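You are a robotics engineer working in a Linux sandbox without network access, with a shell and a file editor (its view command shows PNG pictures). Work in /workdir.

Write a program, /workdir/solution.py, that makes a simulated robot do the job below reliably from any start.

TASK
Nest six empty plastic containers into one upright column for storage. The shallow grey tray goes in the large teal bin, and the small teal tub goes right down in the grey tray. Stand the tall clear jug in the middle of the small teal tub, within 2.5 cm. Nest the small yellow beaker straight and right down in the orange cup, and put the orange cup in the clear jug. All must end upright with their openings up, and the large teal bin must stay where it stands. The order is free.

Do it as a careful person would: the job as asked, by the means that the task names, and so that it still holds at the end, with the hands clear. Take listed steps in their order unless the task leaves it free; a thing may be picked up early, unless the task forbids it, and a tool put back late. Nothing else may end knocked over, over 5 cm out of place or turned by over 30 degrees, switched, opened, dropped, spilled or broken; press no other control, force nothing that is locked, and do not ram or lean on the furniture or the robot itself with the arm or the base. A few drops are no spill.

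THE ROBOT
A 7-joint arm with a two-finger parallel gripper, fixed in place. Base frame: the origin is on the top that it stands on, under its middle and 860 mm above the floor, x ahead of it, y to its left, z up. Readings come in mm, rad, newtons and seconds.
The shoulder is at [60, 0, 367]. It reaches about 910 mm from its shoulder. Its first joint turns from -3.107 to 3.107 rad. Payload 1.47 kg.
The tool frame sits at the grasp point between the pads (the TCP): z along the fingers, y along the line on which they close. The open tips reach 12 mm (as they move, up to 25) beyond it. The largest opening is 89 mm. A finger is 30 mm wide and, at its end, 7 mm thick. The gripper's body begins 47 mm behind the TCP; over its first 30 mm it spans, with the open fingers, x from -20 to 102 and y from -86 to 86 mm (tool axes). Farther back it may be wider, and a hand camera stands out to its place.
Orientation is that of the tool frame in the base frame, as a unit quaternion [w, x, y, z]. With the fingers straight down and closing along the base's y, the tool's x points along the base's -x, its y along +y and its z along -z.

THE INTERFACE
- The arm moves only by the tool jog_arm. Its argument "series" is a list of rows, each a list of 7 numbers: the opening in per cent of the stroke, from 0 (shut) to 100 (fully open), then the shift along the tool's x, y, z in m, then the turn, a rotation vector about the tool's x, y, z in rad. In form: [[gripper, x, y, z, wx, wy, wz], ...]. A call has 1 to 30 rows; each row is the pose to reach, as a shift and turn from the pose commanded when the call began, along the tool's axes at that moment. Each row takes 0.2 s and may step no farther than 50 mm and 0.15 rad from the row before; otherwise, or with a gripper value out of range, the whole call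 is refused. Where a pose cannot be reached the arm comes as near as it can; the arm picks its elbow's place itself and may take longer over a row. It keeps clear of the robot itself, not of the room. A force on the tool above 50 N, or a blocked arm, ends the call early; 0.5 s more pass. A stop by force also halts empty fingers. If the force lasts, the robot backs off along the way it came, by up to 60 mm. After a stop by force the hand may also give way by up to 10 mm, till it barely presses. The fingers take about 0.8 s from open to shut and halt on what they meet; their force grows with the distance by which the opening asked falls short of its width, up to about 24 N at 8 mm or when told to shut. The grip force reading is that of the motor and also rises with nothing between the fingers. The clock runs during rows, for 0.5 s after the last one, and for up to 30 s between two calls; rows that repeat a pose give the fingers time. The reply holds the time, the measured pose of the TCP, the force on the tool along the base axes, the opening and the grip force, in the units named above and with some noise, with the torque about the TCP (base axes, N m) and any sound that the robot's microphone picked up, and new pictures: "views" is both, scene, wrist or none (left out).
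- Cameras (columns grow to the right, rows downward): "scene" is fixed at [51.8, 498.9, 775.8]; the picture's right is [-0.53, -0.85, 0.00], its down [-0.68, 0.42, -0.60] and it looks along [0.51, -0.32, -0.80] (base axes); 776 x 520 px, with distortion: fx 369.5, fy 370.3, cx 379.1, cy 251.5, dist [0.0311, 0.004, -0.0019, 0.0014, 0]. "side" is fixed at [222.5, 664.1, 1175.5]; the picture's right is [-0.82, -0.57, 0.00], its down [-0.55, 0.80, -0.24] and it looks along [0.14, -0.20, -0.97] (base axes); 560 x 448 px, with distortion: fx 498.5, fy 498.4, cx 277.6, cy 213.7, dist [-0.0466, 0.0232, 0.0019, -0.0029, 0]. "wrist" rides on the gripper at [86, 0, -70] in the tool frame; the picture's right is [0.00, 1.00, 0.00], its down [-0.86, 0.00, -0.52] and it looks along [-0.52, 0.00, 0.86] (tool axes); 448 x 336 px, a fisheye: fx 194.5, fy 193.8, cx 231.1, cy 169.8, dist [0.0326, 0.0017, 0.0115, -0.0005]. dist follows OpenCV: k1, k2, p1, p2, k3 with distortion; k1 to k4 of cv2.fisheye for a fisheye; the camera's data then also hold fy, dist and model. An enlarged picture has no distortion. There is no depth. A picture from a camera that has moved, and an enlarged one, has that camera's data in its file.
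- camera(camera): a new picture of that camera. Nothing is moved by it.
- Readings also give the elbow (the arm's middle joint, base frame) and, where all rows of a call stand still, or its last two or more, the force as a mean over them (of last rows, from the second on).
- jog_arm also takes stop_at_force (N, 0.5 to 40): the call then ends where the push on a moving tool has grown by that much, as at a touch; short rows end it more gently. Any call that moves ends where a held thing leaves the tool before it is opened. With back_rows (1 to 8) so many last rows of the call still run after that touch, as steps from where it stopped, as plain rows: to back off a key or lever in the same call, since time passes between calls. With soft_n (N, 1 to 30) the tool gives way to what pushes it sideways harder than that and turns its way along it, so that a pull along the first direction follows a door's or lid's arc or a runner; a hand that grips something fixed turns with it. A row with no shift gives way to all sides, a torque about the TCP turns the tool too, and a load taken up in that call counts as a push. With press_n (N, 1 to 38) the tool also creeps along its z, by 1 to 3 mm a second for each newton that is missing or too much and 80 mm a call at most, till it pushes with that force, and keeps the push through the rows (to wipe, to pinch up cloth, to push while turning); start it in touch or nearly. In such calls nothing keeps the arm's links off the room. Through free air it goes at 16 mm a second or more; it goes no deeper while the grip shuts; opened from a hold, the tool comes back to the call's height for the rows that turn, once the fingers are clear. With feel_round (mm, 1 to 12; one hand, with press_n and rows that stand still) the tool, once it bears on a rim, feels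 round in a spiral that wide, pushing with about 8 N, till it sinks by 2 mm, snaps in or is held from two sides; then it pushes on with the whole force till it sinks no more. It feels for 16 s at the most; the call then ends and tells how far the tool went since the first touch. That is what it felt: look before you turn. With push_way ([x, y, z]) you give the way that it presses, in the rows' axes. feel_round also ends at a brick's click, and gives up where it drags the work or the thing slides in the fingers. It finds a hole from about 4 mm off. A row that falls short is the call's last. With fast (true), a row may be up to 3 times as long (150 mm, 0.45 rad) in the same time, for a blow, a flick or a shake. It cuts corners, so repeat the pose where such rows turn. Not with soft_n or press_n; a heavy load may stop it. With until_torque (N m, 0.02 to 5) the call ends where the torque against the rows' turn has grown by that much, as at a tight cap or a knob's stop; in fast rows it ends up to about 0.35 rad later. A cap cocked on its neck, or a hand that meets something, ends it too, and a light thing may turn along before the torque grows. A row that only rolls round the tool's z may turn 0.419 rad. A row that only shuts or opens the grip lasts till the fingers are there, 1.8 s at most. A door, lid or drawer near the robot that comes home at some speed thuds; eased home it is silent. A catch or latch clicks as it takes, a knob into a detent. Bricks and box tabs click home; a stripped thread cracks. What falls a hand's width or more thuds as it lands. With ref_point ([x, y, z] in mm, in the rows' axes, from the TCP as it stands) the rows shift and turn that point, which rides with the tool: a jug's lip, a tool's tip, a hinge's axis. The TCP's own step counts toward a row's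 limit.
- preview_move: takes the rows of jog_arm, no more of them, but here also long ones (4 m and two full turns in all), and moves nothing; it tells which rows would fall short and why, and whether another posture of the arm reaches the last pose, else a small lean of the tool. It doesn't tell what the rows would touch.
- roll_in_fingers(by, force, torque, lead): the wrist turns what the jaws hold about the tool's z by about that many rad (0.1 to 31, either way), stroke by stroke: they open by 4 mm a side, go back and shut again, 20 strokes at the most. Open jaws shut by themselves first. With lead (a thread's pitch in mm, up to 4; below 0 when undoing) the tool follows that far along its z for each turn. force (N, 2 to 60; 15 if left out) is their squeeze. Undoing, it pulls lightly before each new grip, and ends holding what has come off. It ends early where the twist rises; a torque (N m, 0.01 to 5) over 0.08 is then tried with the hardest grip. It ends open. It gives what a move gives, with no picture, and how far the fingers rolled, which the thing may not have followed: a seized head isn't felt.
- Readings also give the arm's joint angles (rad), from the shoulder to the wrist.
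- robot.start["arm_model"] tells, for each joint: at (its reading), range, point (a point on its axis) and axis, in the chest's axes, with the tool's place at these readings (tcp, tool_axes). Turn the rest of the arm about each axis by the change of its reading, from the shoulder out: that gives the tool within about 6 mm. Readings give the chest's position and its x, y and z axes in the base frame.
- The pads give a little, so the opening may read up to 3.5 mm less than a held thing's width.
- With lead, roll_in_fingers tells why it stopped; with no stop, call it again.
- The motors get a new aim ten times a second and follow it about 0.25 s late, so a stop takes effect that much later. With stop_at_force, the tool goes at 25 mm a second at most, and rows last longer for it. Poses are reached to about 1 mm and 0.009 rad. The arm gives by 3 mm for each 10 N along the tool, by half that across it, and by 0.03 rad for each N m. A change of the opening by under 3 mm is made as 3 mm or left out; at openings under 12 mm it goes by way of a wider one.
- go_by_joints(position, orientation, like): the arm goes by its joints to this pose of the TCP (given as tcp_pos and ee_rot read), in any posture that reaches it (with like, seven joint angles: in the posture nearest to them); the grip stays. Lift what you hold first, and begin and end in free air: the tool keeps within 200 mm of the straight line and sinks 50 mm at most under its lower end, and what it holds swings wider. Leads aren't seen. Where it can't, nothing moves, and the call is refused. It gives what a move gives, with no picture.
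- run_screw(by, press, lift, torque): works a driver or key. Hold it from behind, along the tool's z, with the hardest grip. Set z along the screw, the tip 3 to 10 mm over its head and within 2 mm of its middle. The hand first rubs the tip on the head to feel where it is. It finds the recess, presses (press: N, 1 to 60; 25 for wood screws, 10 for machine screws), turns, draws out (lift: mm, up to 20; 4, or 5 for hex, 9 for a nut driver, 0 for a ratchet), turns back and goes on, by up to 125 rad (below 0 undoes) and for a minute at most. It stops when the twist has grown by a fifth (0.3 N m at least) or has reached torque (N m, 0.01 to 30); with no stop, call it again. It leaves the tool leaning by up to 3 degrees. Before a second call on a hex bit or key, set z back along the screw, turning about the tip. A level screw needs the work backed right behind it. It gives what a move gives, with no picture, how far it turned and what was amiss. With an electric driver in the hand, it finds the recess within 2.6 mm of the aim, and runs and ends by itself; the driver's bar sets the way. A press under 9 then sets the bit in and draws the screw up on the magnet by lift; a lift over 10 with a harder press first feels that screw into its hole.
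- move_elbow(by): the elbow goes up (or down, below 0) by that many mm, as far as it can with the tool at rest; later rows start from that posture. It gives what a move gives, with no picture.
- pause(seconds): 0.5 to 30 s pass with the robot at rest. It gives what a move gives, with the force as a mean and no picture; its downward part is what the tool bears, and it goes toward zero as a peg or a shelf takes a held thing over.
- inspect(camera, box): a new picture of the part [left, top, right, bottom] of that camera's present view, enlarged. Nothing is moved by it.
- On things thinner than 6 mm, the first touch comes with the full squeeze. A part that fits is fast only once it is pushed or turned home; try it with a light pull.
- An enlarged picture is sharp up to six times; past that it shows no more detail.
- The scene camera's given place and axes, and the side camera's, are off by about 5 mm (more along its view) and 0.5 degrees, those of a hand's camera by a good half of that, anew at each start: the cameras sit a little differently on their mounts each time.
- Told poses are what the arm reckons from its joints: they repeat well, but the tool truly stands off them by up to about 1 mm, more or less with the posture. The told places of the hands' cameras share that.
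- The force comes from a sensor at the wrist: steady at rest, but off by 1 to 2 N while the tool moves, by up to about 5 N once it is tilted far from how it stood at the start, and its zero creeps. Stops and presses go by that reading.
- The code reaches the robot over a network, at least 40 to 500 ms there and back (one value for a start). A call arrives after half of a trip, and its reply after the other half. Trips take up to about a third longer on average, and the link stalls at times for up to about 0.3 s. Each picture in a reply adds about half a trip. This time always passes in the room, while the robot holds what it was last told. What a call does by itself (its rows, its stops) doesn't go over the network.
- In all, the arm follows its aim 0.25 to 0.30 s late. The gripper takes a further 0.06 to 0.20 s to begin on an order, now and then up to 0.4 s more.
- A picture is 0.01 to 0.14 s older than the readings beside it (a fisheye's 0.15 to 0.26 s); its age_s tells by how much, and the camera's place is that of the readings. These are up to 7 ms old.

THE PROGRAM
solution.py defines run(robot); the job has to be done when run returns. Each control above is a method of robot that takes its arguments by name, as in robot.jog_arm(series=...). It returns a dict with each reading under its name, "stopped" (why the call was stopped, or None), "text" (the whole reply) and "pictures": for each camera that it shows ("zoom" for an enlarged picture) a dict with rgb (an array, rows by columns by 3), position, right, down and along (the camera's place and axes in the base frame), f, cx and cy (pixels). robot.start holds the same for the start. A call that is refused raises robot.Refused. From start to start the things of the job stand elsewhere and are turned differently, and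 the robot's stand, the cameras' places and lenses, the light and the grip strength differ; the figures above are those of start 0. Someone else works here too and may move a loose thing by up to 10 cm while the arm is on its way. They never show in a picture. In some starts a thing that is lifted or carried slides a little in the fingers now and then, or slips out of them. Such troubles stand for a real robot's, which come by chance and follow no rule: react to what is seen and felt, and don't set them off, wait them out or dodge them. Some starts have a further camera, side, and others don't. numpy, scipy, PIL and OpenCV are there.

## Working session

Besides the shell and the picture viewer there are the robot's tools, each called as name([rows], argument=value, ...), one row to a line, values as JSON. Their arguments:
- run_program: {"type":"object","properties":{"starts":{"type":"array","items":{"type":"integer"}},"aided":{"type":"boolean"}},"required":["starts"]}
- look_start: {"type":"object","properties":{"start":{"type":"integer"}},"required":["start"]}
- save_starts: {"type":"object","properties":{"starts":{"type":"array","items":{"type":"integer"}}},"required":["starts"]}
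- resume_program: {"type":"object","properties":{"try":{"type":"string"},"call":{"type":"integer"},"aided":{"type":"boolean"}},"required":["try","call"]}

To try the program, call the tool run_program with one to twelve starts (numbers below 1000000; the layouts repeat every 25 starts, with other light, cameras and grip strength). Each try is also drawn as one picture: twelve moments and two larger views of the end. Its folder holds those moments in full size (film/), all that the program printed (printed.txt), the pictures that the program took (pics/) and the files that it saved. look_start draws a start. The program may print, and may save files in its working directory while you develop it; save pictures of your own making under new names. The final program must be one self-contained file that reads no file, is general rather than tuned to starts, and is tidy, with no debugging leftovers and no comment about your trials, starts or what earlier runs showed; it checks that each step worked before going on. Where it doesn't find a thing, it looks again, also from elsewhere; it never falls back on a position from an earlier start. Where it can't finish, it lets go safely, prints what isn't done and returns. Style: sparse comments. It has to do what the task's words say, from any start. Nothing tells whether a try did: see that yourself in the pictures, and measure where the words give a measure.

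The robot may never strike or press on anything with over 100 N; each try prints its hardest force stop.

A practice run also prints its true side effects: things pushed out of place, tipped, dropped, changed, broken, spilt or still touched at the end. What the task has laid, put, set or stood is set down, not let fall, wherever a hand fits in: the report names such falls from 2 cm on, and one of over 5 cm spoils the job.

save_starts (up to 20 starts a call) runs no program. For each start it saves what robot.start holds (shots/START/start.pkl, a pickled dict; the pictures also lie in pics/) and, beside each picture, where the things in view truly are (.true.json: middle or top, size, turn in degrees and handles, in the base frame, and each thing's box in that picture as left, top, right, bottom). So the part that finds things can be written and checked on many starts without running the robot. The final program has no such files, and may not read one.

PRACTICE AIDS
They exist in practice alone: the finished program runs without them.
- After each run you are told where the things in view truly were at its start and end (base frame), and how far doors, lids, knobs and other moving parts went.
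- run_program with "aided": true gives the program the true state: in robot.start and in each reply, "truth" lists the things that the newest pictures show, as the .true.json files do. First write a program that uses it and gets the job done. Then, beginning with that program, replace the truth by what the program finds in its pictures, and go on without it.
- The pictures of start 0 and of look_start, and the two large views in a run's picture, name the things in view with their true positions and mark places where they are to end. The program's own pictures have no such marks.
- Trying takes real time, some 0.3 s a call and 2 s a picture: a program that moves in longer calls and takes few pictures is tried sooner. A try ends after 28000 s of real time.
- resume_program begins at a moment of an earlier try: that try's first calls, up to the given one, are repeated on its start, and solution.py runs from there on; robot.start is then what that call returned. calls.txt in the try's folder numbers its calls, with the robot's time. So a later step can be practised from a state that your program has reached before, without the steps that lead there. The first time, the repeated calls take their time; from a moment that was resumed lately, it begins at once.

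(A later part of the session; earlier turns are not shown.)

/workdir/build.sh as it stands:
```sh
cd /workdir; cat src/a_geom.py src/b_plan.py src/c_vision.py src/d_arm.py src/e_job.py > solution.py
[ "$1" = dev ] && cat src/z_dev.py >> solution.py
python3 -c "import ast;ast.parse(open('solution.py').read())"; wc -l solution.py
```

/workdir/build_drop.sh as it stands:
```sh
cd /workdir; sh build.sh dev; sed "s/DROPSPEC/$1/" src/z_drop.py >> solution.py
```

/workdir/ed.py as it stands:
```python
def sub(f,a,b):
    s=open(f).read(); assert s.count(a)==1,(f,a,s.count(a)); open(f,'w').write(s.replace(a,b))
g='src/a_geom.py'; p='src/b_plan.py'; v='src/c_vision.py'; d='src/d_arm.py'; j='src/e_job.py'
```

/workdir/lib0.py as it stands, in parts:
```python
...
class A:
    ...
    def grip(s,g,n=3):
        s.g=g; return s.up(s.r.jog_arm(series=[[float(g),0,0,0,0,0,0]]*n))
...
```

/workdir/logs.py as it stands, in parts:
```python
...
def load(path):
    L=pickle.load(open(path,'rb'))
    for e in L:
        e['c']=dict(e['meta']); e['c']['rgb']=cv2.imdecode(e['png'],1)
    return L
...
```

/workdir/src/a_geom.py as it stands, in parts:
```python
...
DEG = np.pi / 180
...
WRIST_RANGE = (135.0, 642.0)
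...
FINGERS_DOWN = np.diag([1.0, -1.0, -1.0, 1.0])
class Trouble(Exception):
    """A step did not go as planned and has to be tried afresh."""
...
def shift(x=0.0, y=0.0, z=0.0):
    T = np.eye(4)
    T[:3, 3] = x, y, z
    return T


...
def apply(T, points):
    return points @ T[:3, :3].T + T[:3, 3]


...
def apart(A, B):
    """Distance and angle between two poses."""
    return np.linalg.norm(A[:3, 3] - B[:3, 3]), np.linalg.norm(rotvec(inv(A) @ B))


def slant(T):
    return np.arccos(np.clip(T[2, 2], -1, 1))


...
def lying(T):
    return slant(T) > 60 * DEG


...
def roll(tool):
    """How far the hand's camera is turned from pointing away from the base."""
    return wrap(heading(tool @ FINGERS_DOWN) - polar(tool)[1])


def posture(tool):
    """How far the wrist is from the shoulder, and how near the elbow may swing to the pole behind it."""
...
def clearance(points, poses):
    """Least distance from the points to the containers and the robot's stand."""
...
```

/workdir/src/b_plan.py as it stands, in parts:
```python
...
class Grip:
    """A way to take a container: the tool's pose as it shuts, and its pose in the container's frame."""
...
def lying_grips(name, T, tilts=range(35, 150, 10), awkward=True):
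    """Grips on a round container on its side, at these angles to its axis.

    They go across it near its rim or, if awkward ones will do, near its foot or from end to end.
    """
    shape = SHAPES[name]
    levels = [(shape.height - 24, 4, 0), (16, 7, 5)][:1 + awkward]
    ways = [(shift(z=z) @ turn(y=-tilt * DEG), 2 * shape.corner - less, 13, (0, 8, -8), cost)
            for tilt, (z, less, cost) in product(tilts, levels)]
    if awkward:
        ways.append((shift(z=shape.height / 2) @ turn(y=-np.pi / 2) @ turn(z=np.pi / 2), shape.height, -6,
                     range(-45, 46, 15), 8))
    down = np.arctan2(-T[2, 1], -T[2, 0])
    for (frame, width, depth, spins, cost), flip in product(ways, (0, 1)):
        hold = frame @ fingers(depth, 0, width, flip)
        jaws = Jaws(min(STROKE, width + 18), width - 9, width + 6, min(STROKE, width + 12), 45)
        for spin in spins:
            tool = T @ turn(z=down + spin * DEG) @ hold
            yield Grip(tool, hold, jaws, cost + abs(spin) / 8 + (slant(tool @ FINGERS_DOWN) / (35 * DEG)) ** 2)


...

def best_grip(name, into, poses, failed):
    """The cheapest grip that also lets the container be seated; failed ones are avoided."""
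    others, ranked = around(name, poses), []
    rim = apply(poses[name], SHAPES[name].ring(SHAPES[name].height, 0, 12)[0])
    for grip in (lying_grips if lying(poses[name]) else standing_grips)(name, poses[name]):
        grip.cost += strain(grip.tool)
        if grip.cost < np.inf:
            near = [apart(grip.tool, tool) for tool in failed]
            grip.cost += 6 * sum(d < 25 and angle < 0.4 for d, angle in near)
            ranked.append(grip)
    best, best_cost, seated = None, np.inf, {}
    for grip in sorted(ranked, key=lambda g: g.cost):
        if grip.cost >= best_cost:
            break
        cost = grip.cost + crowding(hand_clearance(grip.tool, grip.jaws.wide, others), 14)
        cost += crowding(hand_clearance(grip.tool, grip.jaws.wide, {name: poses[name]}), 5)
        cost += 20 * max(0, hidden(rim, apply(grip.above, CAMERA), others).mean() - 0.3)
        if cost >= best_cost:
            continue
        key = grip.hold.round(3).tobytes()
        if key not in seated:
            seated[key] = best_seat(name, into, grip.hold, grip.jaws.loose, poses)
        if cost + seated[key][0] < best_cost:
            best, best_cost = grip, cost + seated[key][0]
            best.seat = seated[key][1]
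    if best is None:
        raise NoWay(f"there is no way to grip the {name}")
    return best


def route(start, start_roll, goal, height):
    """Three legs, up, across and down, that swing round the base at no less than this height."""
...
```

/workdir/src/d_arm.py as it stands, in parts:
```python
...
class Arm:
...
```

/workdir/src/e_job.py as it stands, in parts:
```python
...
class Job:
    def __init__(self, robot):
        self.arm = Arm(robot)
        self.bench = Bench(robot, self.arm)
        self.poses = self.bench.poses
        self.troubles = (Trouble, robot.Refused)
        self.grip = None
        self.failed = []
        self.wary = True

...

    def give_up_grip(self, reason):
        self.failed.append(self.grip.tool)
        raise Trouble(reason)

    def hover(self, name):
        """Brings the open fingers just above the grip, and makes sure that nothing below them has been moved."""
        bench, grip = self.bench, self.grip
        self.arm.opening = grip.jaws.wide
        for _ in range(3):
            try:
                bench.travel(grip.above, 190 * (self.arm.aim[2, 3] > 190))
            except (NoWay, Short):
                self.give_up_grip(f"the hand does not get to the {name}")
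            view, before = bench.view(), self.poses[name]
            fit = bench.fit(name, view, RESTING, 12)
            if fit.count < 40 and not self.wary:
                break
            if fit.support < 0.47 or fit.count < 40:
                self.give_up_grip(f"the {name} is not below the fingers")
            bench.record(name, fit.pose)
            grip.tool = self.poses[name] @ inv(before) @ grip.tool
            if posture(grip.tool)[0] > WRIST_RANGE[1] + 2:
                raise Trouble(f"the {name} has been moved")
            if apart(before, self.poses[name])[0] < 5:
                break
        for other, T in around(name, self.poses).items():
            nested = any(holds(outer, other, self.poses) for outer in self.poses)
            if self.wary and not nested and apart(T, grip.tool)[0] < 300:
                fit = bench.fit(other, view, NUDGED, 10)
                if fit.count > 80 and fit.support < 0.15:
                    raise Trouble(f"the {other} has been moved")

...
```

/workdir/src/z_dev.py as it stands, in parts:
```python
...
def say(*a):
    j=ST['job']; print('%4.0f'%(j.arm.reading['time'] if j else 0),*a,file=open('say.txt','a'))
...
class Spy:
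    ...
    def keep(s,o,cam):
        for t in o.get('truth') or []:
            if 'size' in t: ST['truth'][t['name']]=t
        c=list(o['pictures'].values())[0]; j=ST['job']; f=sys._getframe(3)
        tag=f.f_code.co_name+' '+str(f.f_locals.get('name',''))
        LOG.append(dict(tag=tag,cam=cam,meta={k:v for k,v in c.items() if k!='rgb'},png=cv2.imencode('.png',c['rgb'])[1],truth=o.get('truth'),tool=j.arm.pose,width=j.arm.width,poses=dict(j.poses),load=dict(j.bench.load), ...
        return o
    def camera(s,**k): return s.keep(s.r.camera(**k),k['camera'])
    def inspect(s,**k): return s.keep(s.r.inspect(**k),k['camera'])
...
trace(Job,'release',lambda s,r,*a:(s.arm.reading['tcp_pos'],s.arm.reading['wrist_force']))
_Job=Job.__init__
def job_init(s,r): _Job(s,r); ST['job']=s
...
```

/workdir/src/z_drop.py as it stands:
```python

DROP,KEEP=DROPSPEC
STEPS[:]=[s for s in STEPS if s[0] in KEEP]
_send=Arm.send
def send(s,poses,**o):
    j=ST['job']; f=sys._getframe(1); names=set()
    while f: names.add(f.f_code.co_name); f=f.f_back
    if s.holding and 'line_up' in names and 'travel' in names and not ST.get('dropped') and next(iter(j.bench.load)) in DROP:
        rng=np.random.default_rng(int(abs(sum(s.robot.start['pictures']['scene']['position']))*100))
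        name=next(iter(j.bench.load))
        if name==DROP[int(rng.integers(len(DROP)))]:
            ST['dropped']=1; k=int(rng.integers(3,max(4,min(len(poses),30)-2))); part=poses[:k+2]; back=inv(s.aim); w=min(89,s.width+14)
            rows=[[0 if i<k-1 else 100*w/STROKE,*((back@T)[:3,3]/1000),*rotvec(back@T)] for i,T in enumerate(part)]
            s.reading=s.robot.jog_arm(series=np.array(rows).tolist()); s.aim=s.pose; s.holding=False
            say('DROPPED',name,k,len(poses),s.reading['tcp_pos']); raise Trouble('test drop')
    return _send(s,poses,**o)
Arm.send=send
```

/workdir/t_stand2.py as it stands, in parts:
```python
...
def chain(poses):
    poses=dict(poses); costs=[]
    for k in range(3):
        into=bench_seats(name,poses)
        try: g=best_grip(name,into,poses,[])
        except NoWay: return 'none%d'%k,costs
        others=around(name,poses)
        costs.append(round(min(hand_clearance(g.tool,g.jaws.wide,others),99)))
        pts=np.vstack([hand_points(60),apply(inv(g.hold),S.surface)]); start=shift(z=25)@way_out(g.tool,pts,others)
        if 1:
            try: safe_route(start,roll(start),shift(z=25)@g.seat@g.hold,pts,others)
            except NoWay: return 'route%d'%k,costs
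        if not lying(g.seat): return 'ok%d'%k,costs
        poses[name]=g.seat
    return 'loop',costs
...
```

```bash
cd /workdir && python3 - <<'EOF'
s=open('t_stand2.py').read()
s=s.replace("except NoWay: return 'route%d'%k,costs","""except NoWay:
                goal=shift(z=25)@g.seat@g.hold
                def gap(T):
                    q=apply(T,pts); return min(clearance(q,others),q[:,2].min()-5)
                print('   moved',np.round(start[:3,3]-g.tool[:3,3]),'wd %.0f'%posture(start)[0],'lying' if lying(g.seat) else 'up',round(gap(start)),round(gap(goal)),[[round(gap(T)) for T in leg][sl] for leg,sl in zip(route(start,roll(start),goal,330),(slice(0,9),slice(0,0),slice(-9,None)))])
                return 'route%d'%k,costs""")
open('t_stand2.py','w').write(s)
EOF
(python3 t_stand2.py 1 > v/s1.txt & python3 t_stand2.py 2 > v/s2.txt; wait); cat v/s1.txt v/s2.txt | grep -A1 moved | grep -v '^--'
```

```text
   moved [-7.  4. 29.] wd 121 lying 12 19 [[-2, 6, 19, 33, 37, 35, 33, 33, 33], [], [60, 60, 60, 60, 60, 60, 58, 38, 19]]
6 route0 [6] {'plate': 21} r113
   moved [-16.   0.  29.] wd 122 lying 16 19 [[-2, -2, -1, 0, 0, 2, 22, 42, 58], [], [60, 60, 60, 60, 60, 47, 36, 32, 19]]
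6 route0 [15] {'jug': 2} r203
   moved [-8. 14. 29.] wd 178 lying 16 8 [[15, 14, 13, 7, -3, 0, 14, 32, 51], [], [51, 39, 30, 28, 18, 9, 6, 7, 8]]
11 route0 [24] {'jug': 2} r315
   moved [  0. -40.  29.] wd 148 lying 15 19 [[15, 0, -2, -3, 0, -1, 16, 36, 56], [], [60, 60, 60, 60, 59, 47, 41, 39, 19]]
13 route0 [9] {'jug': 3} r288
   moved [-8. 14. 29.] wd 143 lying 14 16 [[8, -3, -3, -3, -2, 0, 17, 37, 56], [], [60, 53, 44, 42, 43, 38, 25, 17, 16]]
16 route0 [13] {'jug': 1} r315
   moved [-16.   0.  29.] wd 138 lying 6 19 [[5, 2, 2, 1, 3, 3, 12, 30, 49], [], [60, 60, 60, 60, 53, 40, 32, 32, 19]]
6 route0 [2] {'jug': 2, 'cup': 7} r240
   moved [-16.   0.  29.] wd 157 lying 17 5 [[16, 9, 0, -2, -1, -2, 17, 36, 56], [], [45, 30, 20, 17, 18, 19, 17, 12, 5]]
9 route0 [23] {'jug': 3} r312
   moved [-14.   8.  29.] wd 136 lying 14 19 [[-1, -2, 7, 26, 46, 60, 60, 60, 60], [], [60, 60, 60, 60, 56, 40, 28, 20, 19]]
10 route0 [26] {'cup': 1} r286
   moved [-14.  -8.  29.] wd 140 lying 15 19 [[9, -2, -3, -2, -3, -2, 18, 38, 56], [], [58, 48, 39, 37, 38, 39, 35, 29, 19]]
10 route0 [13] {'jug': 1} r263
   moved [-16.   0.  29.] wd 130 up 12 20 [[0, -2, 6, 13, 13, 18, 29, 43, 60], [], [59, 52, 51, 41, 36, 31, 25, 25, 20]]
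18 route0 [9] {'jug': 36, 'cup': 1} r304
   moved [ 0. 16. 29.] wd 117 up 16 18 [[-3, -3, -3, -1, -2, 0, 12, 31, 50], [], [42, 31, 29, 21, 14, 15, 16, 17, 18]]
19 route0 [1] {'jug': 25} r256
```

```bash
cd /workdir && python3 - <<'EOF'
from ed import *
sub(p,'''            yield Grip(tool, hold, jaws, cost + abs(spin) / 8 + (slant(tool @ FINGERS_DOWN) / (35 * DEG)) ** 2)
''','''            cramped = max(0, WRIST_RANGE[0] + 10 - posture(shift(z=110) @ tool)[0])
            yield Grip(tool, hold, jaws,
                       cost + cramped + abs(spin) / 8 + (slant(tool @ FINGERS_DOWN) / (35 * DEG)) ** 2)
''')
EOF
sh build.sh; (python3 t_stand2.py 1 > v/s1.txt & python3 t_stand2.py 2 > v/s2.txt; wait); cat v/s1.txt v/s2.txt
```

```text
1348 solution.py
0 ok0 [0] {'cup': 32} r413
1 loop [46, 60, 54] {} r294
2 loop [56, 56, 38] {} r248
2 none0 [] {'jug': 1} r355
4 none0 [] {'jug': 44, 'cup': 1} r359
   moved [-7.  4. 29.] wd 121 lying 12 19 [[-2, 6, 19, 33, 37, 35, 33, 33, 33], [], [60, 60, 60, 60, 60, 60, 58, 38, 19]]
6 route0 [6] {'plate': 21} r113
   moved [-8. 14. 29.] wd 177 lying 16 19 [[15, 14, 13, 12, 4, 0, 12, 31, 50], [], [57, 46, 38, 33, 34, 27, 25, 26, 19]]
11 route0 [14] {'jug': 2} r315
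11 loop [14, 38, 40] {'plate': 1} r227
13 ok0 [1] {} r333
15 ok1 [14, 3] {'plate': 20} r251
16 ok1 [9, 2] {'jug': 1} r315
17 ok1 [31, 0] {'cup': 3} r344
18 none0 [] {'jug': 2, 'cup': 13} r284
23 loop [19, 24, 20] {'cup': 35} r279
('cup', 'none0') 1
('cup', 'ok0') 1
('cup', 'ok1') 5
('free', 'loop') 3
('free', 'ok0') 28
('free', 'ok1') 11
('free', 'route0') 1
('jug', 'none0') 2
('jug', 'ok0') 1
('jug', 'ok1') 7
('jug', 'route0') 1
('plate', 'loop') 1
('plate', 'ok0') 2
('plate', 'ok1') 10
('plate', 'ok2') 1
0 loop [20, 19, 20] {'cup': 35} r262
1 loop [23, 43, 39] {'plate': 18} r242
2 none0 [] {'jug': 35, 'cup': 1} r355
6 ok1 [1, 30] {'jug': 2, 'cup': 7} r240
8 loop [49, 34, 25] {} r288
8 ok0 [2] {'plate': 1} r179
   moved [-16.   0.  29.] wd 155 lying 17 5 [[16, 13, 2, -1, -1, 4, 19, 40, 58], [], [45, 30, 20, 17, 18, 19, 17, 12, 5]]
9 route0 [1] {'jug': 3} r312
10 none0 [] {'plate': 1} r168
   moved [-7. -4. 29.] wd 136 lying 7 19 [[3, 0, -1, -1, -1, 0, 14, 33, 52], [], [58, 48, 39, 37, 38, 39, 35, 29, 19]]
10 route0 [10] {'jug': 1} r263
11 ok0 [1] {'jug': 1} r350
11 loop [6, 37, 43] {'plate': 1} r180
12 loop [21, 41, 32] {'plate': 21} r226
16 loop [14, 34, 19] {'plate': 2} r159
18 none0 [] {'jug': 33, 'cup': 3} r303
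19 loop [54, 47, 42] {} r294
19 ok1 [0, 24] {'jug': 25} r256
21 loop [47, 30, 19] {} r222
('cup', 'none0') 2
('cup', 'ok1') 10
('free', 'loop') 6
('free', 'ok0') 16
('free', 'ok1') 14
('jug', 'ok0') 3
('jug', 'ok1') 5
('jug', 'route0') 2
('plate', 'loop') 2
('plate', 'none0') 1
('plate', 'ok0') 2
('plate', 'ok1') 12
```

```bash
cd /workdir && python3 - <<'EOF'
from ed import *
sub(p,"cramped = max(0, WRIST_RANGE[0] + 10 - posture(shift(z=110) @ tool)[0])","cramped = np.clip(WRIST_RANGE[0] - posture(shift(z=110) @ tool)[0], 0, 12)")
EOF
sh build.sh; (python3 t_stand2.py 1 > v/s1.txt & python3 t_stand2.py 2 > v/s2.txt; wait); cat v/s1.txt v/s2.txt | grep -v "ok\|moved"
```

```text
1348 solution.py
2 none0 [] {'jug': 1} r355
4 none0 [] {'jug': 44, 'cup': 1} r359
6 route0 [6] {'plate': 21} r113
11 route0 [24] {'jug': 2} r315
18 none0 [] {'jug': 2, 'cup': 13} r284
('cup', 'none0') 1
('free', 'route0') 1
('jug', 'none0') 2
('jug', 'route0') 1
2 none0 [] {'jug': 35, 'cup': 1} r355
6 route0 [2] {'jug': 2, 'cup': 7} r240
9 route0 [23] {'jug': 3} r312
10 none0 [] {'plate': 1} r168
10 route0 [13] {'jug': 1} r263
18 route0 [9] {'jug': 36, 'cup': 1} r304
18 none0 [] {'jug': 33, 'cup': 3} r303
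('cup', 'none0') 2
('cup', 'route0') 1
('jug', 'route0') 3
('plate', 'none0') 1
```

```bash
cd /workdir && sed -i 's/k=int(rng.integers(3,max(4,min(len(poses),30)-2)))/k=int(rng.integers(4,min(10,max(5,min(len(poses),30)-2))))/' src/z_drop.py && sh build.sh dev && grep -n "" runs/023_start85/calls.txt | sed -n 52,66p; grep -n "slipped" runs/023_start85/say.txt | head -3
```

```text
1410 solution.py
52:52 87.0 s camera
53:53 87.2 s camera
54:54 91.4 s jog_arm
55:55 91.5 s inspect
56:56 93.8 s jog_arm
57:57 93.9 s inspect
58:58 96.3 s jog_arm
59:59 96.4 s inspect
60:60 99.2 s jog_arm
61:61 99.2 s camera
62:62 100.9 s jog_arm
63:63 102.5 s jog_arm
64:64 104.5 s jog_arm
65:65 106.3 s jog_arm
66:66 106.3 s camera
57: 108   RAISED in line_up Trouble('the load slipped out of the fingers')
58: 108   RAISED in nest Trouble('the load slipped out of the fingers')
```

```bash
cd /workdir && sed -n 67,74p runs/023_start85/calls.txt
```

```text
67 108.4 s jog_arm
68 110.2 s jog_arm
69 111.8 s jog_arm
70 115.7 s jog_arm
71 116.6 s go_by_joints
72 119.7 s jog_arm
73 119.7 s inspect
74 123.0 s jog_arm
```

resume_program(try="runs/023_start85", call=71, aided=true)

```text
start 85: the program ran to its end; ended at 651 s after 287 calls; force stops 0; side effects: none; picture: runs/026_start85/film.png
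truly, at the start (base frame, mm): lotion tray middle [898.0, -63.0, 20.0], turned 122.0 degrees; room caddy middle [811.0, 191.0, 30.0], turned -172.0 degrees; capsule tub middle [571.0, -55.0, 30.0], turned -58.0 degrees; litre jug middle [358.0, 43.0, 75.0], turned -127.0 degrees; small beaker middle [219.0, -74.0, 35.0], turned 92.0 degrees; measuring cup middle [395.0, -126.0, 40.0], turned 179.0 degrees; open wax tin middle [480.0, 230.0, 7.0], turned 180.0 degrees; table scale tare button middle [385.0, 434.0, 19.0], slid to -0.0 (shut 0.0, open 2.0)
truly, at the end (base frame, mm): lotion tray middle [800.0, 191.0, 24.0], turned -172.0 degrees; room caddy middle [811.0, 191.0, 30.0], turned -172.0 degrees; capsule tub middle [802.0, 193.0, 38.0], turned 8.0 degrees; litre jug middle [797.0, 190.0, 87.0], turned 178.0 degrees; small beaker middle [799.0, 194.0, 55.0], turned -55.0 degrees; measuring cup middle [800.0, 195.0, 56.0], turned 159.0 degrees; open wax tin middle [480.0, 230.0, 7.0], turned 180.0 degrees; hand towel middle [719.0, 470.0, 3.0], its own corners [[932.0, 620.0, 3.0], [511.0, 604.0, 3.0], [511.0, 328.0, 3.0], [932.0, 344.0, 3.0]], 100% lying open
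truly, parts that move: table scale tare button slides from 0 (shut) to 2 (open) mm: -0 at the start, -0 to -0 on the way, -0 at the end
Trying again: there is no way to grip the beaker.
Trying again: the load slipped out of the fingers.
Trying again: the arm fell short.
Trying again: the arm fell short.
Trying again: the hand does not get to the tray.
```

```bash
cd /workdir && grep -v "  fit" runs/026_start85/say.txt | cut -c1-170 | sed -n 1,140p
```

```text
 117 find
 120 square_up
 121   -> [-0.1 -0.4  0.   2.1  0.   1.4  0. ]
 145 calibrate
 158   -> (array([ 0.8,  1.5, -4.7]), array([0., 0., 0.]))
 158 nest beaker cup
 164 stand_up beaker
 164   RAISED in stand_up NoWay('there is no way to grip the beaker')
 164   RAISED in nest NoWay('there is no way to grip the beaker')
 164 recover
 164 review
 169 square_up
 170   -> [-0.6 -0.4 -0.   2.1 -0.   1.4  0. ]
 191 nest beaker cup
 197 stand_up beaker
 197 hover beaker
 201   -> grip cost 18.6 roll 42 slant 18/105 wd 146 hold [-8.  0. 14.]
 201 pick beaker
 212   -> (55.7, [0.8, 0.1, -0.7])
 214    stop: stopped in row 12: the force on the tool changed by as much as was asked; the commanded po [306.3, -92.7, 27.1] [0.9, -0.5, 0.3] 55.7 
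 218 release
 219   -> ([307.2, -92.7, 27.1], [0.5, -0.5, -0.1])
 228 nest beaker cup
 232 stand_up beaker
 232 hover beaker
 240   -> grip cost 14.0 roll 37 slant 42/45 wd 154 hold [-6.  0. 52.]
 240 pick beaker
 249    stop: stopped in row 6: the held thing left the tool; the commanded pose is now the measured one [281.2, -100.4, 63.2] [0.5, -0.2, -0.9] 48.5 
 251   RAISED in pick Trouble('the load slipped out of the fingers')
 251   RAISED in stand_up Trouble('the load slipped out of the fingers')
 251   RAISED in nest Trouble('the load slipped out of the fingers')
 251 recover
 251 release
 252   -> ([281.2, -100.4, 63.2], [0.5, -0.2, -0.9])
 256 review
 261 square_up
 263   -> [-0.4 -0.4 -0.   2.1 -0.   1.3  0. ]
 284 nest beaker cup
 288 stand_up beaker
 288 hover beaker
 294   -> grip cost 17.8 roll 25 slant 33/55 wd 141 hold [-7.  0. 51.]
 294 pick beaker
 295   RAISED in pick Short('the arm fell short')
 295   RAISED in stand_up Short('the arm fell short')
 295   RAISED in nest Short('the arm fell short')
 295 recover
 300 review
 305 square_up
 310   -> [-0.5 -0.4  0.   2.1  0.   1.4 -0. ]
 329 nest beaker cup
 333 stand_up beaker
 333 hover beaker
 339   -> grip cost 17.8 roll 26 slant 33/55 wd 141 hold [-7.  0. 51.]
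 339 pick beaker
 340   RAISED in pick Short('the arm fell short')
 340   RAISED in stand_up Short('the arm fell short')
 340   RAISED in nest Short('the arm fell short')
 340 recover
 345 review
 349 square_up
 354   -> [-0.5 -0.4 -0.   2.1 -0.   1.4  0. ]
 373 nest beaker cup
 377 stand_up beaker
 377 hover beaker
 384   -> grip cost 18.0 roll 25 slant 33/55 wd 140 hold [-7.  0. 51.]
 384 pick beaker
 396   -> (58.0, [0.6, -0.2, -0.7])
 405    stop: stopped in row 10: the force on the tool changed by as much as was asked; the commanded po [273.1, -98.6, 51.9] [0.6, -0.5, 0.1] 56.8 
 407 release
 409   -> ([273.1, -98.6, 51.9], [0.6, -0.3, -0.6])
 416 nest beaker cup
 421 hover beaker
 424   -> grip cost 0.2 roll -7 slant 0/0 wd 160 hold [ 0.  0. 81.]
 424 pick beaker
 431   -> (58.3, [0.4, 0.0, -1.0])
 431 line_up beaker cup
 437   -> goal [ 396.1 -126.1  101.5] wd 288
 440    stop: stopped in row 6: the force on the tool changed by as much as was asked; the commanded pos [396.3, -126.0, 102.3] [0.1, -0.3, -0.1] 57.2 
 442 release
 443   -> ([396.3, -126.0, 102.2], [0.5, -0.3, -0.4])
 449 nest cup jug
 454 hover cup
 457   -> grip cost 0.0 roll 1 slant 3/3 wd 282 hold [  0. -29.  91.]
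 457 pick cup
 468   -> (11.2, [0.6, 0.0, -1.2])
 468 line_up cup jug
 475   -> goal [354.6  60.6 119.4] wd 231
 483 release
 485   -> ([354.8, 60.4, 117.5], [0.7, -0.5, -0.2])
 490 nest tray bin
 495 hover tray
 501   RAISED in hover Trouble('the hand does not get to the tray')
 501   RAISED in nest Trouble('the hand does not get to the tray')
 501 recover
 501 review
 502 square_up
 508   -> [ 0.2  0.2 -0.   1.8  0.   0.9 -0. ]
 521 nest tray bin
 528 hover tray
 535   -> grip cost 5.1 roll 34 slant 17/14 wd 611 hold [94. 51. 37.]
 535 pick tray
 542   -> (2.9, [0.6, 0.2, -2.2])
 542 line_up tray bin
 550   -> goal [713.6 128.8  40.7] wd 594
 554    stop: stopped in row 8: the force on the tool changed by as much as was asked; the commanded pos [714.3, 128.9, 40.3] [1.0, 0.0, -0.8] 2.9 
 556 release
 557   -> ([714.3, 128.9, 40.4], [0.7, 0.2, -0.5])
 565 nest tub tray
 570 hover tub
 578   -> grip cost 0.1 roll 30 slant 0/0 wd 395 hold [84. -0. 64.]
 578 pick tub
 585   -> (2.9, [0.9, 0.1, -1.5])
 585 line_up tub tray
 593   -> goal [718.1 181.7  79.5] wd 606
 596    stop: stopped in row 8: the force on the tool changed by as much as was asked; the commanded pos [718.3, 181.4, 78.5] [1.1, 0.2, -0.3] 2.9 
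 598 release
 599   -> ([718.3, 181.5, 78.5], [0.8, 0.2, -0.3])
 607 nest jug tub
 613 hover jug
 616   -> grip cost 1.4 roll 16 slant 14/14 wd 180 hold [ -6. -52. 142.]
 616 pick jug
 624   -> (6.5, [0.9, 0.1, -1.9])
 624 line_up jug tub
 636   -> goal [764.5 151.7 155.3] wd 612
 640    stop: stopped in row 8: the force on the tool changed by as much as was asked; the commanded pos [764.1, 151.4, 153.6] [1.1, 0.1, -1.4] 3.6 
 642 release
 643   -> ([764.6, 151.7, 153.1], [0.8, 0.1, -0.3])
 651 END cpu 51 [] {'bin': '[8.133e+02 1.928e+02 5.000e-01] y8 t0.0', 'tray': '[800.9 192.4   4.7] y-172 t0.0', 'tub': '[801.6 193.4   9.5] y-172 t0.0', 'jug': '[797.4 19
```

```bash
cd /workdir && python3 - <<'EOF'
from ed import *
import re
sub(j,'''    def give_up_grip(self, reason):
        self.failed.append(self.grip.tool)
        raise Trouble(reason)

''','')
s=open(j).read()
s=s.replace("self.give_up_grip(","raise Trouble(").replace("self.failed","self.tried")
open(j,'w').write(s)
sub(j,'''        self.grip = best_grip(name, into, self.poses, self.tried)
''','''        self.grip = best_grip(name, into, self.poses, self.tried)
        self.tried.append(self.grip.tool)
''')
sub(p,"def best_grip(name, into, poses, failed):","def best_grip(name, into, poses, tried):")
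sub(p,"; failed ones are avoided.","; those tried before are avoided.")
sub(p,"for tool in failed]","for tool in tried]")
sub('src/z_dev.py',"        return o\n    def __getattr__","""        elif 'short' in o['text'].split('truth')[0]: say('   short:',o['text'][:400].replace('\\n',' | '),np.round(o['joint angles'],2))
        return o
    def __getattr__""")
sub('src/z_dev.py',"_Job=Job.__init__","""_follow=Arm.follow
def follow(s,legs,*a):
    try: _follow(s,legs,*a)
    except Short:
        say('   SHORT',np.round(apart(legs[-1][-1],s.pose),2),np.round(s.reading['joint angles'],2),'wd %.0f'%posture(s.pose)[0],s.reading['text'][:300].replace('\\n',' | ')); raise
Arm.follow=follow
_Job=Job.__init__""")
EOF
sh build_drop.sh "['beaker'],['beaker']"; python3 -c "
import pickle;s=pickle.load(open('/workdir/shots/0/start.pkl','rb'));print([(j['range']) for j in s['arm_model']['joints']] if 'joints' in s['arm_model'] else s['arm_model'])"
```

```text
1414 solution.py
{'at': [1.03009, -0.81996, -0.40055, 2.27172, -0.28972, 1.64427, -2.41519], 'range': [[-3.05433, 3.05433], [-2.02458, 2.05949], [-3.05433, 3.05433], [-0.05236, 3.15905], [-3.05433, 3.05433], [-1.65806, 3.10669], [-3.05433, 3.05433]], 'point': [[60.0, 0.0, 0.0], [60.0, 0.0, 0.0], [-50.3, -183.7, 199.9], [-15.7, -165.9, 235.3], [250.1, 40.8, 334.9], [250.1, 40.8, 334.9], [307.0, 91.3, 237.9]], 'axis': [[0.0, 0.0, 1.0], [-0.8574, 0.5147, 0.0], [-0.3763, -0.6268, 0.6823], [-0.6526, 0.7021, 0.2851], [0.7453, 0.6625, 0.0745], [-0.6644, 0.7474, 0.0002], [0.0006, 0.0008, -1.0]], 'slides': [False, False, False, False, False, False, False], 'tcp': [307.1, 91.5, 88.1], 'tool_axes': [[-1.0, -0.0002, -0.0006], [-0.0002, 1.0, 0.0008], [0.0006, 0.0008, -1.0]]}
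```

run_program(starts=[250,251,252,253,254,255,256,258,259,260,261,262], aided=true)

```text
start 250: the program ran to its end; ended at 217 s after 124 calls; force stops 0; side effects: none; picture: runs/027_start250/film.png
truly, at the start (base frame, mm): lotion tray middle [652.0, 571.0, 20.0], turned 119.0 degrees; room caddy middle [389.0, 672.0, 30.0], turned -135.0 degrees; capsule tub middle [481.0, 424.0, 30.0], turned -135.0 degrees; litre jug middle [315.0, 339.0, 75.0], turned -121.0 degrees; small beaker middle [240.0, 127.0, 35.0], turned -84.0 degrees; measuring cup middle [384.0, 227.0, 40.0], turned -20.0 degrees; face cloth middle [78.0, 400.0, 3.0], its own corners [[66.0, 543.0, 3.0], [-62.0, 393.0, 3.0], [88.0, 263.0, 3.0], [217.0, 413.0, 3.0]], 100% lying open; open wax tin middle [212.0, 537.0, 7.0], turned -135.0 degrees; table scale tare button middle [1.0, 614.0, 19.0], slid to -0.0 (shut 0.0, open 2.0)
truly, at the end (base frame, mm): lotion tray middle [652.0, 571.0, 20.0], turned 119.0 degrees; room caddy middle [389.0, 672.0, 30.0], turned -135.0 degrees; capsule tub middle [481.0, 424.0, 30.0], turned -135.0 degrees; litre jug middle [315.0, 339.0, 75.0], turned -121.0 degrees; small beaker middle [385.0, 227.0, 39.0], turned 179.0 degrees; measuring cup middle [385.0, 227.0, 40.0], turned -18.0 degrees; face cloth middle [78.0, 400.0, 3.0], its own corners [[66.0, 543.0, 3.0], [-62.0, 393.0, 3.0], [88.0, 263.0, 3.0], [217.0, 413.0, 3.0]], 100% lying open; open wax tin middle [212.0, 537.0, 7.0], turned -135.0 degrees
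truly, parts that move: table scale tare button slides from 0 (shut) to 2 (open) mm: -0 at the start, -0 to -0 on the way, -0 at the end
Trying again: test drop.
Trying again: the hand does not get to the beaker.

start 251: the program ran to its end; ended at 275 s after 158 calls; force stops 0; side effects: none; picture: runs/027_start251/film.png
truly, at the start (base frame, mm): lotion tray middle [879.0, -53.0, 20.0], turned -164.0 degrees; room caddy middle [700.0, 200.0, 30.0], turned 180.0 degrees; capsule tub middle [638.0, -20.0, 30.0], turned 78.0 degrees; litre jug middle [420.0, 60.0, 75.0], turned 180.0 degrees; small beaker middle [267.0, -46.0, 35.0], turned 15.0 degrees; measuring cup middle [440.0, -104.0, 40.0], turned 114.0 degrees; open wax tin middle [480.0, 230.0, 7.0], turned 180.0 degrees; face cloth middle [288.0, 227.0, 3.0], its own corners [[381.0, 337.0, 3.0], [184.0, 322.0, 3.0], [198.0, 124.0, 3.0], [395.0, 139.0, 3.0]], 100% lying open
truly, at the end (base frame, mm): lotion tray middle [879.0, -53.0, 20.0], turned -164.0 degrees; room caddy middle [700.0, 200.0, 30.0], turned 180.0 degrees; capsule tub middle [638.0, -20.0, 30.0], turned 78.0 degrees; litre jug middle [420.0, 60.0, 75.0], turned 180.0 degrees; small beaker middle [467.0, -108.0, 39.0], turned -173.0 degrees; measuring cup middle [467.0, -108.0, 40.0], turned 132.0 degrees; open wax tin middle [480.0, 230.0, 7.0], turned 180.0 degrees; face cloth middle [288.0, 227.0, 3.0], its own corners [[381.0, 337.0, 3.0], [184.0, 322.0, 3.0], [198.0, 124.0, 3.0], [395.0, 139.0, 3.0]], 100% lying open
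Trying again: the beaker is not below the fingers.
Trying again: test drop.

start 252: the program ran to its end; ended at 297 s after 154 calls; force stops 0; side effects: small beaker tipped; picture: runs/027_start252/film.png
truly, at the start (base frame, mm): lotion tray middle [647.0, 554.0, 20.0], turned -140.0 degrees; room caddy middle [353.0, 636.0, 30.0], turned -135.0 degrees; capsule tub middle [486.0, 400.0, 30.0], turned -144.0 degrees; litre jug middle [257.0, 392.0, 75.0], turned 46.0 degrees; small beaker middle [224.0, 277.0, 35.0], turned 57.0 degrees; measuring cup middle [370.0, 266.0, 40.0], turned 52.0 degrees
truly, at the end (base frame, mm): lotion tray middle [647.0, 554.0, 20.0], turned -140.0 degrees; room caddy middle [353.0, 636.0, 30.0], turned -135.0 degrees; capsule tub middle [486.0, 400.0, 30.0], turned -144.0 degrees; litre jug middle [257.0, 392.0, 75.0], turned 46.0 degrees; small beaker middle [294.0, 158.0, 35.0], turned -145.0 degrees; measuring cup middle [370.0, 266.0, 40.0], turned 52.0 degrees; face cloth middle [43.0, 365.0, 3.0], its own corners [[31.0, 508.0, 3.0], [-98.0, 358.0, 3.0], [52.0, 228.0, 3.0], [181.0, 378.0, 3.0]], 100% lying open; open wax tin middle [177.0, 502.0, 7.0], turned -135.0 degrees
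truly, parts that move: table scale tare button slides from 0 (shut) to 2 (open) mm: -0 at the start, -0 to -0 on the way, -0 at the end
Trying again: test drop.
Trying again: row 1 steps farther than a row can; nothing moved.
Stopped: not found: beaker.
Not done: the beaker is not seated in the cup.

start 253: the program ran to its end; ended at 443 s after 246 calls; force stops 0; side effects: none; picture: runs/027_start253/film.png
truly, at the start (base frame, mm): lotion tray middle [901.0, -83.0, 20.0], turned 11.0 degrees; room caddy middle [797.0, 201.0, 30.0], turned -176.0 degrees; capsule tub middle [638.0, -14.0, 30.0], turned -1.0 degrees; litre jug middle [429.0, 25.0, 75.0], turned -16.0 degrees; small beaker middle [268.0, -11.0, 35.0], turned 131.0 degrees; measuring cup middle [372.0, -117.0, 40.0], turned 121.0 degrees; open wax tin middle [480.0, 230.0, 7.0], turned 180.0 degrees; face cloth middle [288.0, 227.0, 3.0], its own corners [[381.0, 337.0, 3.0], [184.0, 322.0, 3.0], [198.0, 124.0, 3.0], [395.0, 139.0, 3.0]], 100% lying open
truly, at the end (base frame, mm): lotion tray middle [901.0, -83.0, 20.0], turned 11.0 degrees; room caddy middle [797.0, 201.0, 30.0], turned -176.0 degrees; capsule tub middle [638.0, -14.0, 30.0], turned -1.0 degrees; litre jug middle [429.0, 25.0, 75.0], turned -16.0 degrees; small beaker middle [370.0, -119.0, 39.0], turned -102.0 degrees; measuring cup middle [370.0, -119.0, 40.0], turned 121.0 degrees; face cloth middle [288.0, 227.0, 3.0], its own corners [[381.0, 337.0, 3.0], [184.0, 322.0, 3.0], [198.0, 124.0, 3.0], [395.0, 139.0, 3.0]], 100% lying open; open wax tin middle [480.0, 230.0, 7.0], turned 180.0 degrees
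truly, parts that move: table scale tare button slides from 0 (shut) to 2 (open) mm: -0 at the start, -0 to -0 on the way, -0 at the end; table brushes drawer slides from 0 (shut) to 352 (open) mm: 0 at the start, 0 to 0 on the way, 0 at the end
Trying again: test drop.
Trying again: the load slipped out of the fingers.
Trying again: the hand touched something above the beaker.
Trying again: the hand does not get to the beaker.

start 254: the program ran to its end; ended at 230 s after 133 calls; force stops 0; side effects: none; picture: runs/027_start254/film.png
truly, at the start (base frame, mm): lotion tray middle [676.0, 566.0, 20.0], turned -121.0 degrees; room caddy middle [416.0, 658.0, 30.0], turned 44.0 degrees; capsule tub middle [515.0, 412.0, 30.0], turned 119.0 degrees; litre jug middle [320.0, 344.0, 75.0], turned 103.0 degrees; small beaker middle [288.0, 165.0, 35.0], turned 72.0 degrees; measuring cup middle [429.0, 267.0, 40.0], turned -131.0 degrees
truly, at the end (base frame, mm): lotion tray middle [676.0, 566.0, 20.0], turned -121.0 degrees; room caddy middle [416.0, 658.0, 30.0], turned 44.0 degrees; capsule tub middle [515.0, 412.0, 30.0], turned 119.0 degrees; litre jug middle [273.0, 315.0, 75.0], turned 104.0 degrees; small beaker middle [430.0, 269.0, 39.0], turned -110.0 degrees; measuring cup middle [430.0, 269.0, 40.0], turned -131.0 degrees; face cloth middle [78.0, 400.0, 3.0], its own corners [[66.0, 543.0, 3.0], [-62.0, 393.0, 3.0], [88.0, 263.0, 3.0], [217.0, 413.0, 3.0]], 100% lying open; open wax tin middle [212.0, 537.0, 7.0], turned -135.0 degrees
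truly, parts that move: table scale tare button slides from 0 (shut) to 2 (open) mm: -0 at the start, -0 to -0 on the way, -0 at the end
Trying again: test drop.

start 255: the program ran to its end; ended at 140 s after 92 calls; force stops 0; side effects: small beaker tipped; picture: runs/027_start255/film.png
truly, at the start (base frame, mm): lotion tray middle [636.0, 594.0, 20.0], turned -135.0 degrees; room caddy middle [465.0, 697.0, 30.0], turned 46.0 degrees; capsule tub middle [506.0, 418.0, 30.0], turned 107.0 degrees; litre jug middle [238.0, 316.0, 75.0], turned -135.0 degrees; small beaker middle [286.0, 190.0, 35.0], turned -24.0 degrees; measuring cup middle [389.0, 262.0, 40.0], turned -135.0 degrees; open wax tin middle [212.0, 537.0, 7.0], turned -135.0 degrees
truly, at the end (base frame, mm): lotion tray middle [636.0, 594.0, 20.0], turned -135.0 degrees; room caddy middle [465.0, 697.0, 30.0], turned 46.0 degrees; capsule tub middle [506.0, 418.0, 30.0], turned 107.0 degrees; litre jug middle [238.0, 316.0, 75.0], turned -135.0 degrees; small beaker middle [498.0, -902.0, -833.0], turned -141.0 degrees; measuring cup middle [389.0, 262.0, 40.0], turned -135.0 degrees
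Trying again: test drop.
Stopped: not found: beaker.
Not done: the beaker is not seated in the cup.

start 256: the program ran to its end; ended at 400 s after 211 calls; force stops 0; side effects: none; picture: runs/027_start256/film.png
truly, at the start (base frame, mm): lotion tray middle [907.0, -74.0, 20.0], turned 81.0 degrees; room caddy middle [764.0, 193.0, 30.0], turned 7.0 degrees; capsule tub middle [591.0, -75.0, 30.0], turned -73.0 degrees; litre jug middle [374.0, 28.0, 75.0], turned 98.0 degrees; small beaker middle [187.0, -28.0, 35.0], turned -16.0 degrees; measuring cup middle [289.0, -100.0, 40.0], turned -178.0 degrees
truly, at the end (base frame, mm): lotion tray middle [907.0, -74.0, 20.0], turned 81.0 degrees; room caddy middle [764.0, 193.0, 30.0], turned 7.0 degrees; capsule tub middle [591.0, -75.0, 30.0], turned -73.0 degrees; litre jug middle [374.0, 28.0, 75.0], turned 98.0 degrees; small beaker middle [288.0, -100.0, 39.0], turned 67.0 degrees; measuring cup middle [288.0, -99.0, 40.0], turned -177.0 degrees; face cloth middle [288.0, 227.0, 3.0], its own corners [[381.0, 337.0, 3.0], [184.0, 322.0, 3.0], [198.0, 124.0, 3.0], [395.0, 139.0, 3.0]], 100% lying open; open wax tin middle [479.0, 232.0, 7.0], turned 179.0 degrees
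truly, parts that move: table scale tare button slides from 0 (shut) to 2 (open) mm: -0 at the start, -0 to -0 on the way, -0 at the end
Trying again: test drop.
Trying again: the load slipped out of the fingers.
Trying again: the load slipped out of the fingers.

start 258: the program ran to its end; ended at 227 s after 123 calls; force stops 0; side effects: none; picture: runs/027_start258/film.png
truly, at the start (base frame, mm): lotion tray middle [649.0, 571.0, 20.0], turned 47.0 degrees; room caddy middle [431.0, 651.0, 30.0], turned -128.0 degrees; capsule tub middle [481.0, 424.0, 30.0], turned -135.0 degrees; litre jug middle [329.0, 353.0, 75.0], turned -129.0 degrees; small beaker middle [235.0, 184.0, 35.0], turned 162.0 degrees; measuring cup middle [431.0, 269.0, 40.0], turned 150.0 degrees; face cloth middle [78.0, 400.0, 3.0], its own corners [[66.0, 543.0, 3.0], [-62.0, 393.0, 3.0], [88.0, 263.0, 3.0], [216.0, 413.0, 3.0]], 100% lying open
truly, at the end (base frame, mm): lotion tray middle [649.0, 571.0, 20.0], turned 47.0 degrees; room caddy middle [431.0, 651.0, 30.0], turned -128.0 degrees; capsule tub middle [481.0, 424.0, 30.0], turned -135.0 degrees; litre jug middle [329.0, 353.0, 75.0], turned -129.0 degrees; small beaker middle [429.0, 271.0, 39.0], turned 48.0 degrees; measuring cup middle [429.0, 271.0, 40.0], turned 149.0 degrees; face cloth middle [78.0, 400.0, 3.0], its own corners [[66.0, 543.0, 3.0], [-62.0, 393.0, 3.0], [88.0, 263.0, 3.0], [216.0, 413.0, 3.0]], 100% lying open; open wax tin middle [212.0, 537.0, 7.0], turned -135.0 degrees
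truly, parts that move: table scale tare button slides from 0 (shut) to 2 (open) mm: -0 at the start, -0 to -0 on the way, -0 at the end
Trying again: test drop.

start 259: the program ran to its end; ended at 149 s after 77 calls; force stops 0; side effects: none; picture: runs/027_start259/film.png
truly, at the start (base frame, mm): lotion tray middle [915.0, -47.0, 20.0], turned -54.0 degrees; room caddy middle [750.0, 200.0, 30.0], turned -180.0 degrees; capsule tub middle [650.0, -68.0, 30.0], turned -38.0 degrees; litre jug middle [470.0, 60.0, 75.0], turned -180.0 degrees; small beaker middle [274.0, -26.0, 35.0], turned 5.0 degrees; measuring cup middle [476.0, -114.0, 40.0], turned -80.0 degrees
truly, at the end (base frame, mm): lotion tray middle [915.0, -47.0, 20.0], turned -54.0 degrees; room caddy middle [750.0, 200.0, 30.0], turned -180.0 degrees; capsule tub middle [650.0, -68.0, 30.0], turned -38.0 degrees; litre jug middle [470.0, 60.0, 75.0], turned -180.0 degrees; small beaker middle [475.0, -115.0, 39.0], turned 16.0 degrees; measuring cup middle [475.0, -115.0, 40.0], turned -80.0 degrees; face cloth middle [338.0, 228.0, 3.0], its own corners [[431.0, 337.0, 3.0], [234.0, 322.0, 3.0], [248.0, 124.0, 3.0], [445.0, 139.0, 3.0]], 100% lying open; open wax tin middle [530.0, 230.0, 7.0], turned -180.0 degrees
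truly, parts that move: table scale tare button slides from 0 (shut) to 2 (open) mm: -0 at the start, -0 to -0 on the way, -0 at the end
Trying again: test drop.

start 260: the program ran to its end; ended at 223 s after 121 calls; force stops 0; side effects: small beaker tipped; picture: runs/027_start260/film.png
truly, at the start (base frame, mm): lotion tray middle [898.0, -63.0, 20.0], turned 122.0 degrees; room caddy middle [811.0, 191.0, 30.0], turned -172.0 degrees; capsule tub middle [571.0, -55.0, 30.0], turned -58.0 degrees; litre jug middle [358.0, 43.0, 75.0], turned -127.0 degrees; small beaker middle [219.0, -74.0, 35.0], turned 92.0 degrees; measuring cup middle [395.0, -126.0, 40.0], turned 179.0 degrees
truly, at the end (base frame, mm): lotion tray middle [898.0, -63.0, 20.0], turned 122.0 degrees; room caddy middle [811.0, 191.0, 30.0], turned -172.0 degrees; capsule tub middle [571.0, -55.0, 30.0], turned -58.0 degrees; litre jug middle [358.0, 43.0, 75.0], turned -127.0 degrees; small beaker middle [192.0, 53.0, 27.0], turned 8.0 degrees; measuring cup middle [395.0, -126.0, 40.0], turned 179.0 degrees; face cloth middle [288.0, 227.0, 3.0], its own corners [[381.0, 337.0, 3.0], [184.0, 322.0, 3.0], [198.0, 124.0, 3.0], [395.0, 139.0, 3.0]], 100% lying open; snap stud middle [129.0, 354.0, 7.0], turned 3.0 degrees; snap stud middle [99.0, 353.0, 7.0], turned 2.0 degrees; snap stud middle [72.0, 353.0, 7.0], turned 4.0 degrees; stud tray middle [100.0, 370.0, 8.0], turned 0.0 degrees; snap stud middle [129.0, 386.0, 7.0], turned 3.0 degrees; snap stud middle [102.0, 385.0, 7.0], turned 0.0 degrees; snap stud middle [72.0, 386.0, 7.0], turned 1.0 degrees; open wax tin middle [480.0, 230.0, 7.0], turned 180.0 degrees
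Trying again: test drop.
Trying again: there is no way to grip the beaker.
Trying again: there is no way to grip the beaker.
Trying again: there is no way to grip the beaker.
Stopped: there is no way to grip the beaker.
Not done: the beaker is not seated in the cup.

start 261: the program ran to its end; ended at 355 s after 189 calls; force stops 0; side effects: none; picture: runs/027_start261/film.png
truly, at the start (base frame, mm): lotion tray middle [542.0, -618.0, 20.0], turned 1.0 degrees; room caddy middle [636.0, -354.0, 30.0], turned 135.0 degrees; capsule tub middle [373.0, -441.0, 30.0], turned -54.0 degrees; litre jug middle [402.0, -252.0, 75.0], turned -57.0 degrees; small beaker middle [202.0, -134.0, 35.0], turned 43.0 degrees; measuring cup middle [173.0, -320.0, 40.0], turned 3.0 degrees
truly, at the end (base frame, mm): lotion tray middle [542.0, -618.0, 20.0], turned 1.0 degrees; room caddy middle [636.0, -354.0, 30.0], turned 135.0 degrees; capsule tub middle [373.0, -441.0, 30.0], turned -54.0 degrees; litre jug middle [402.0, -252.0, 75.0], turned -57.0 degrees; small beaker middle [172.0, -318.0, 39.0], turned -2.0 degrees; measuring cup middle [172.0, -318.0, 40.0], turned 4.0 degrees; face cloth middle [365.0, -43.0, 3.0], its own corners [[508.0, -31.0, 3.0], [358.0, 97.0, 3.0], [228.0, -53.0, 3.0], [379.0, -181.0, 3.0]], 100% lying open; open wax tin middle [502.0, -177.0, 7.0], turned 135.0 degrees
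truly, parts that move: table scale tare button slides from 0 (shut) to 2 (open) mm: -0 at the start, -0 to -0 on the way, -0 at the end
Trying again: test drop.
Trying again: the beaker cannot be turned upright from this grip.
Trying again: the beaker cannot be turned upright from this grip.

start 262: the program ran to its end; ended at 239 s after 123 calls; force stops 0; side effects: none; picture: runs/027_start262/film.png
truly, at the start (base frame, mm): lotion tray middle [916.0, -76.0, 20.0], turned -171.0 degrees; room caddy middle [700.0, 200.0, 30.0], turned -180.0 degrees; capsule tub middle [600.0, -75.0, 30.0], turned 143.0 degrees; litre jug middle [465.0, 97.0, 75.0], turned 2.0 degrees; small beaker middle [273.0, 78.0, 35.0], turned 61.0 degrees; measuring cup middle [401.0, -122.0, 40.0], turned 169.0 degrees; open wax tin middle [480.0, 230.0, 7.0], turned -180.0 degrees; face cloth middle [288.0, 228.0, 3.0], its own corners [[381.0, 337.0, 3.0], [184.0, 322.0, 3.0], [198.0, 124.0, 3.0], [395.0, 139.0, 3.0]], 100% lying open; table scale tare button middle [385.0, 434.0, 19.0], slid to -0.0 (shut 0.0, open 2.0)
truly, at the end (base frame, mm): lotion tray middle [916.0, -76.0, 20.0], turned -171.0 degrees; room caddy middle [700.0, 200.0, 30.0], turned -180.0 degrees; capsule tub middle [600.0, -75.0, 30.0], turned 143.0 degrees; litre jug middle [465.0, 97.0, 75.0], turned 2.0 degrees; small beaker middle [400.0, -121.0, 39.0], turned 108.0 degrees; measuring cup middle [400.0, -121.0, 40.0], turned 170.0 degrees; face cloth middle [288.0, 228.0, 3.0], its own corners [[381.0, 337.0, 3.0], [184.0, 322.0, 3.0], [198.0, 124.0, 3.0], [395.0, 139.0, 3.0]], 100% lying open; open wax tin middle [480.0, 230.0, 7.0], turned -180.0 degrees
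truly, parts that move: table scale tare button slides from 0 (shut) to 2 (open) mm: -0 at the start, -0 to -0 on the way, -0 at the end
Trying again: test drop.
```

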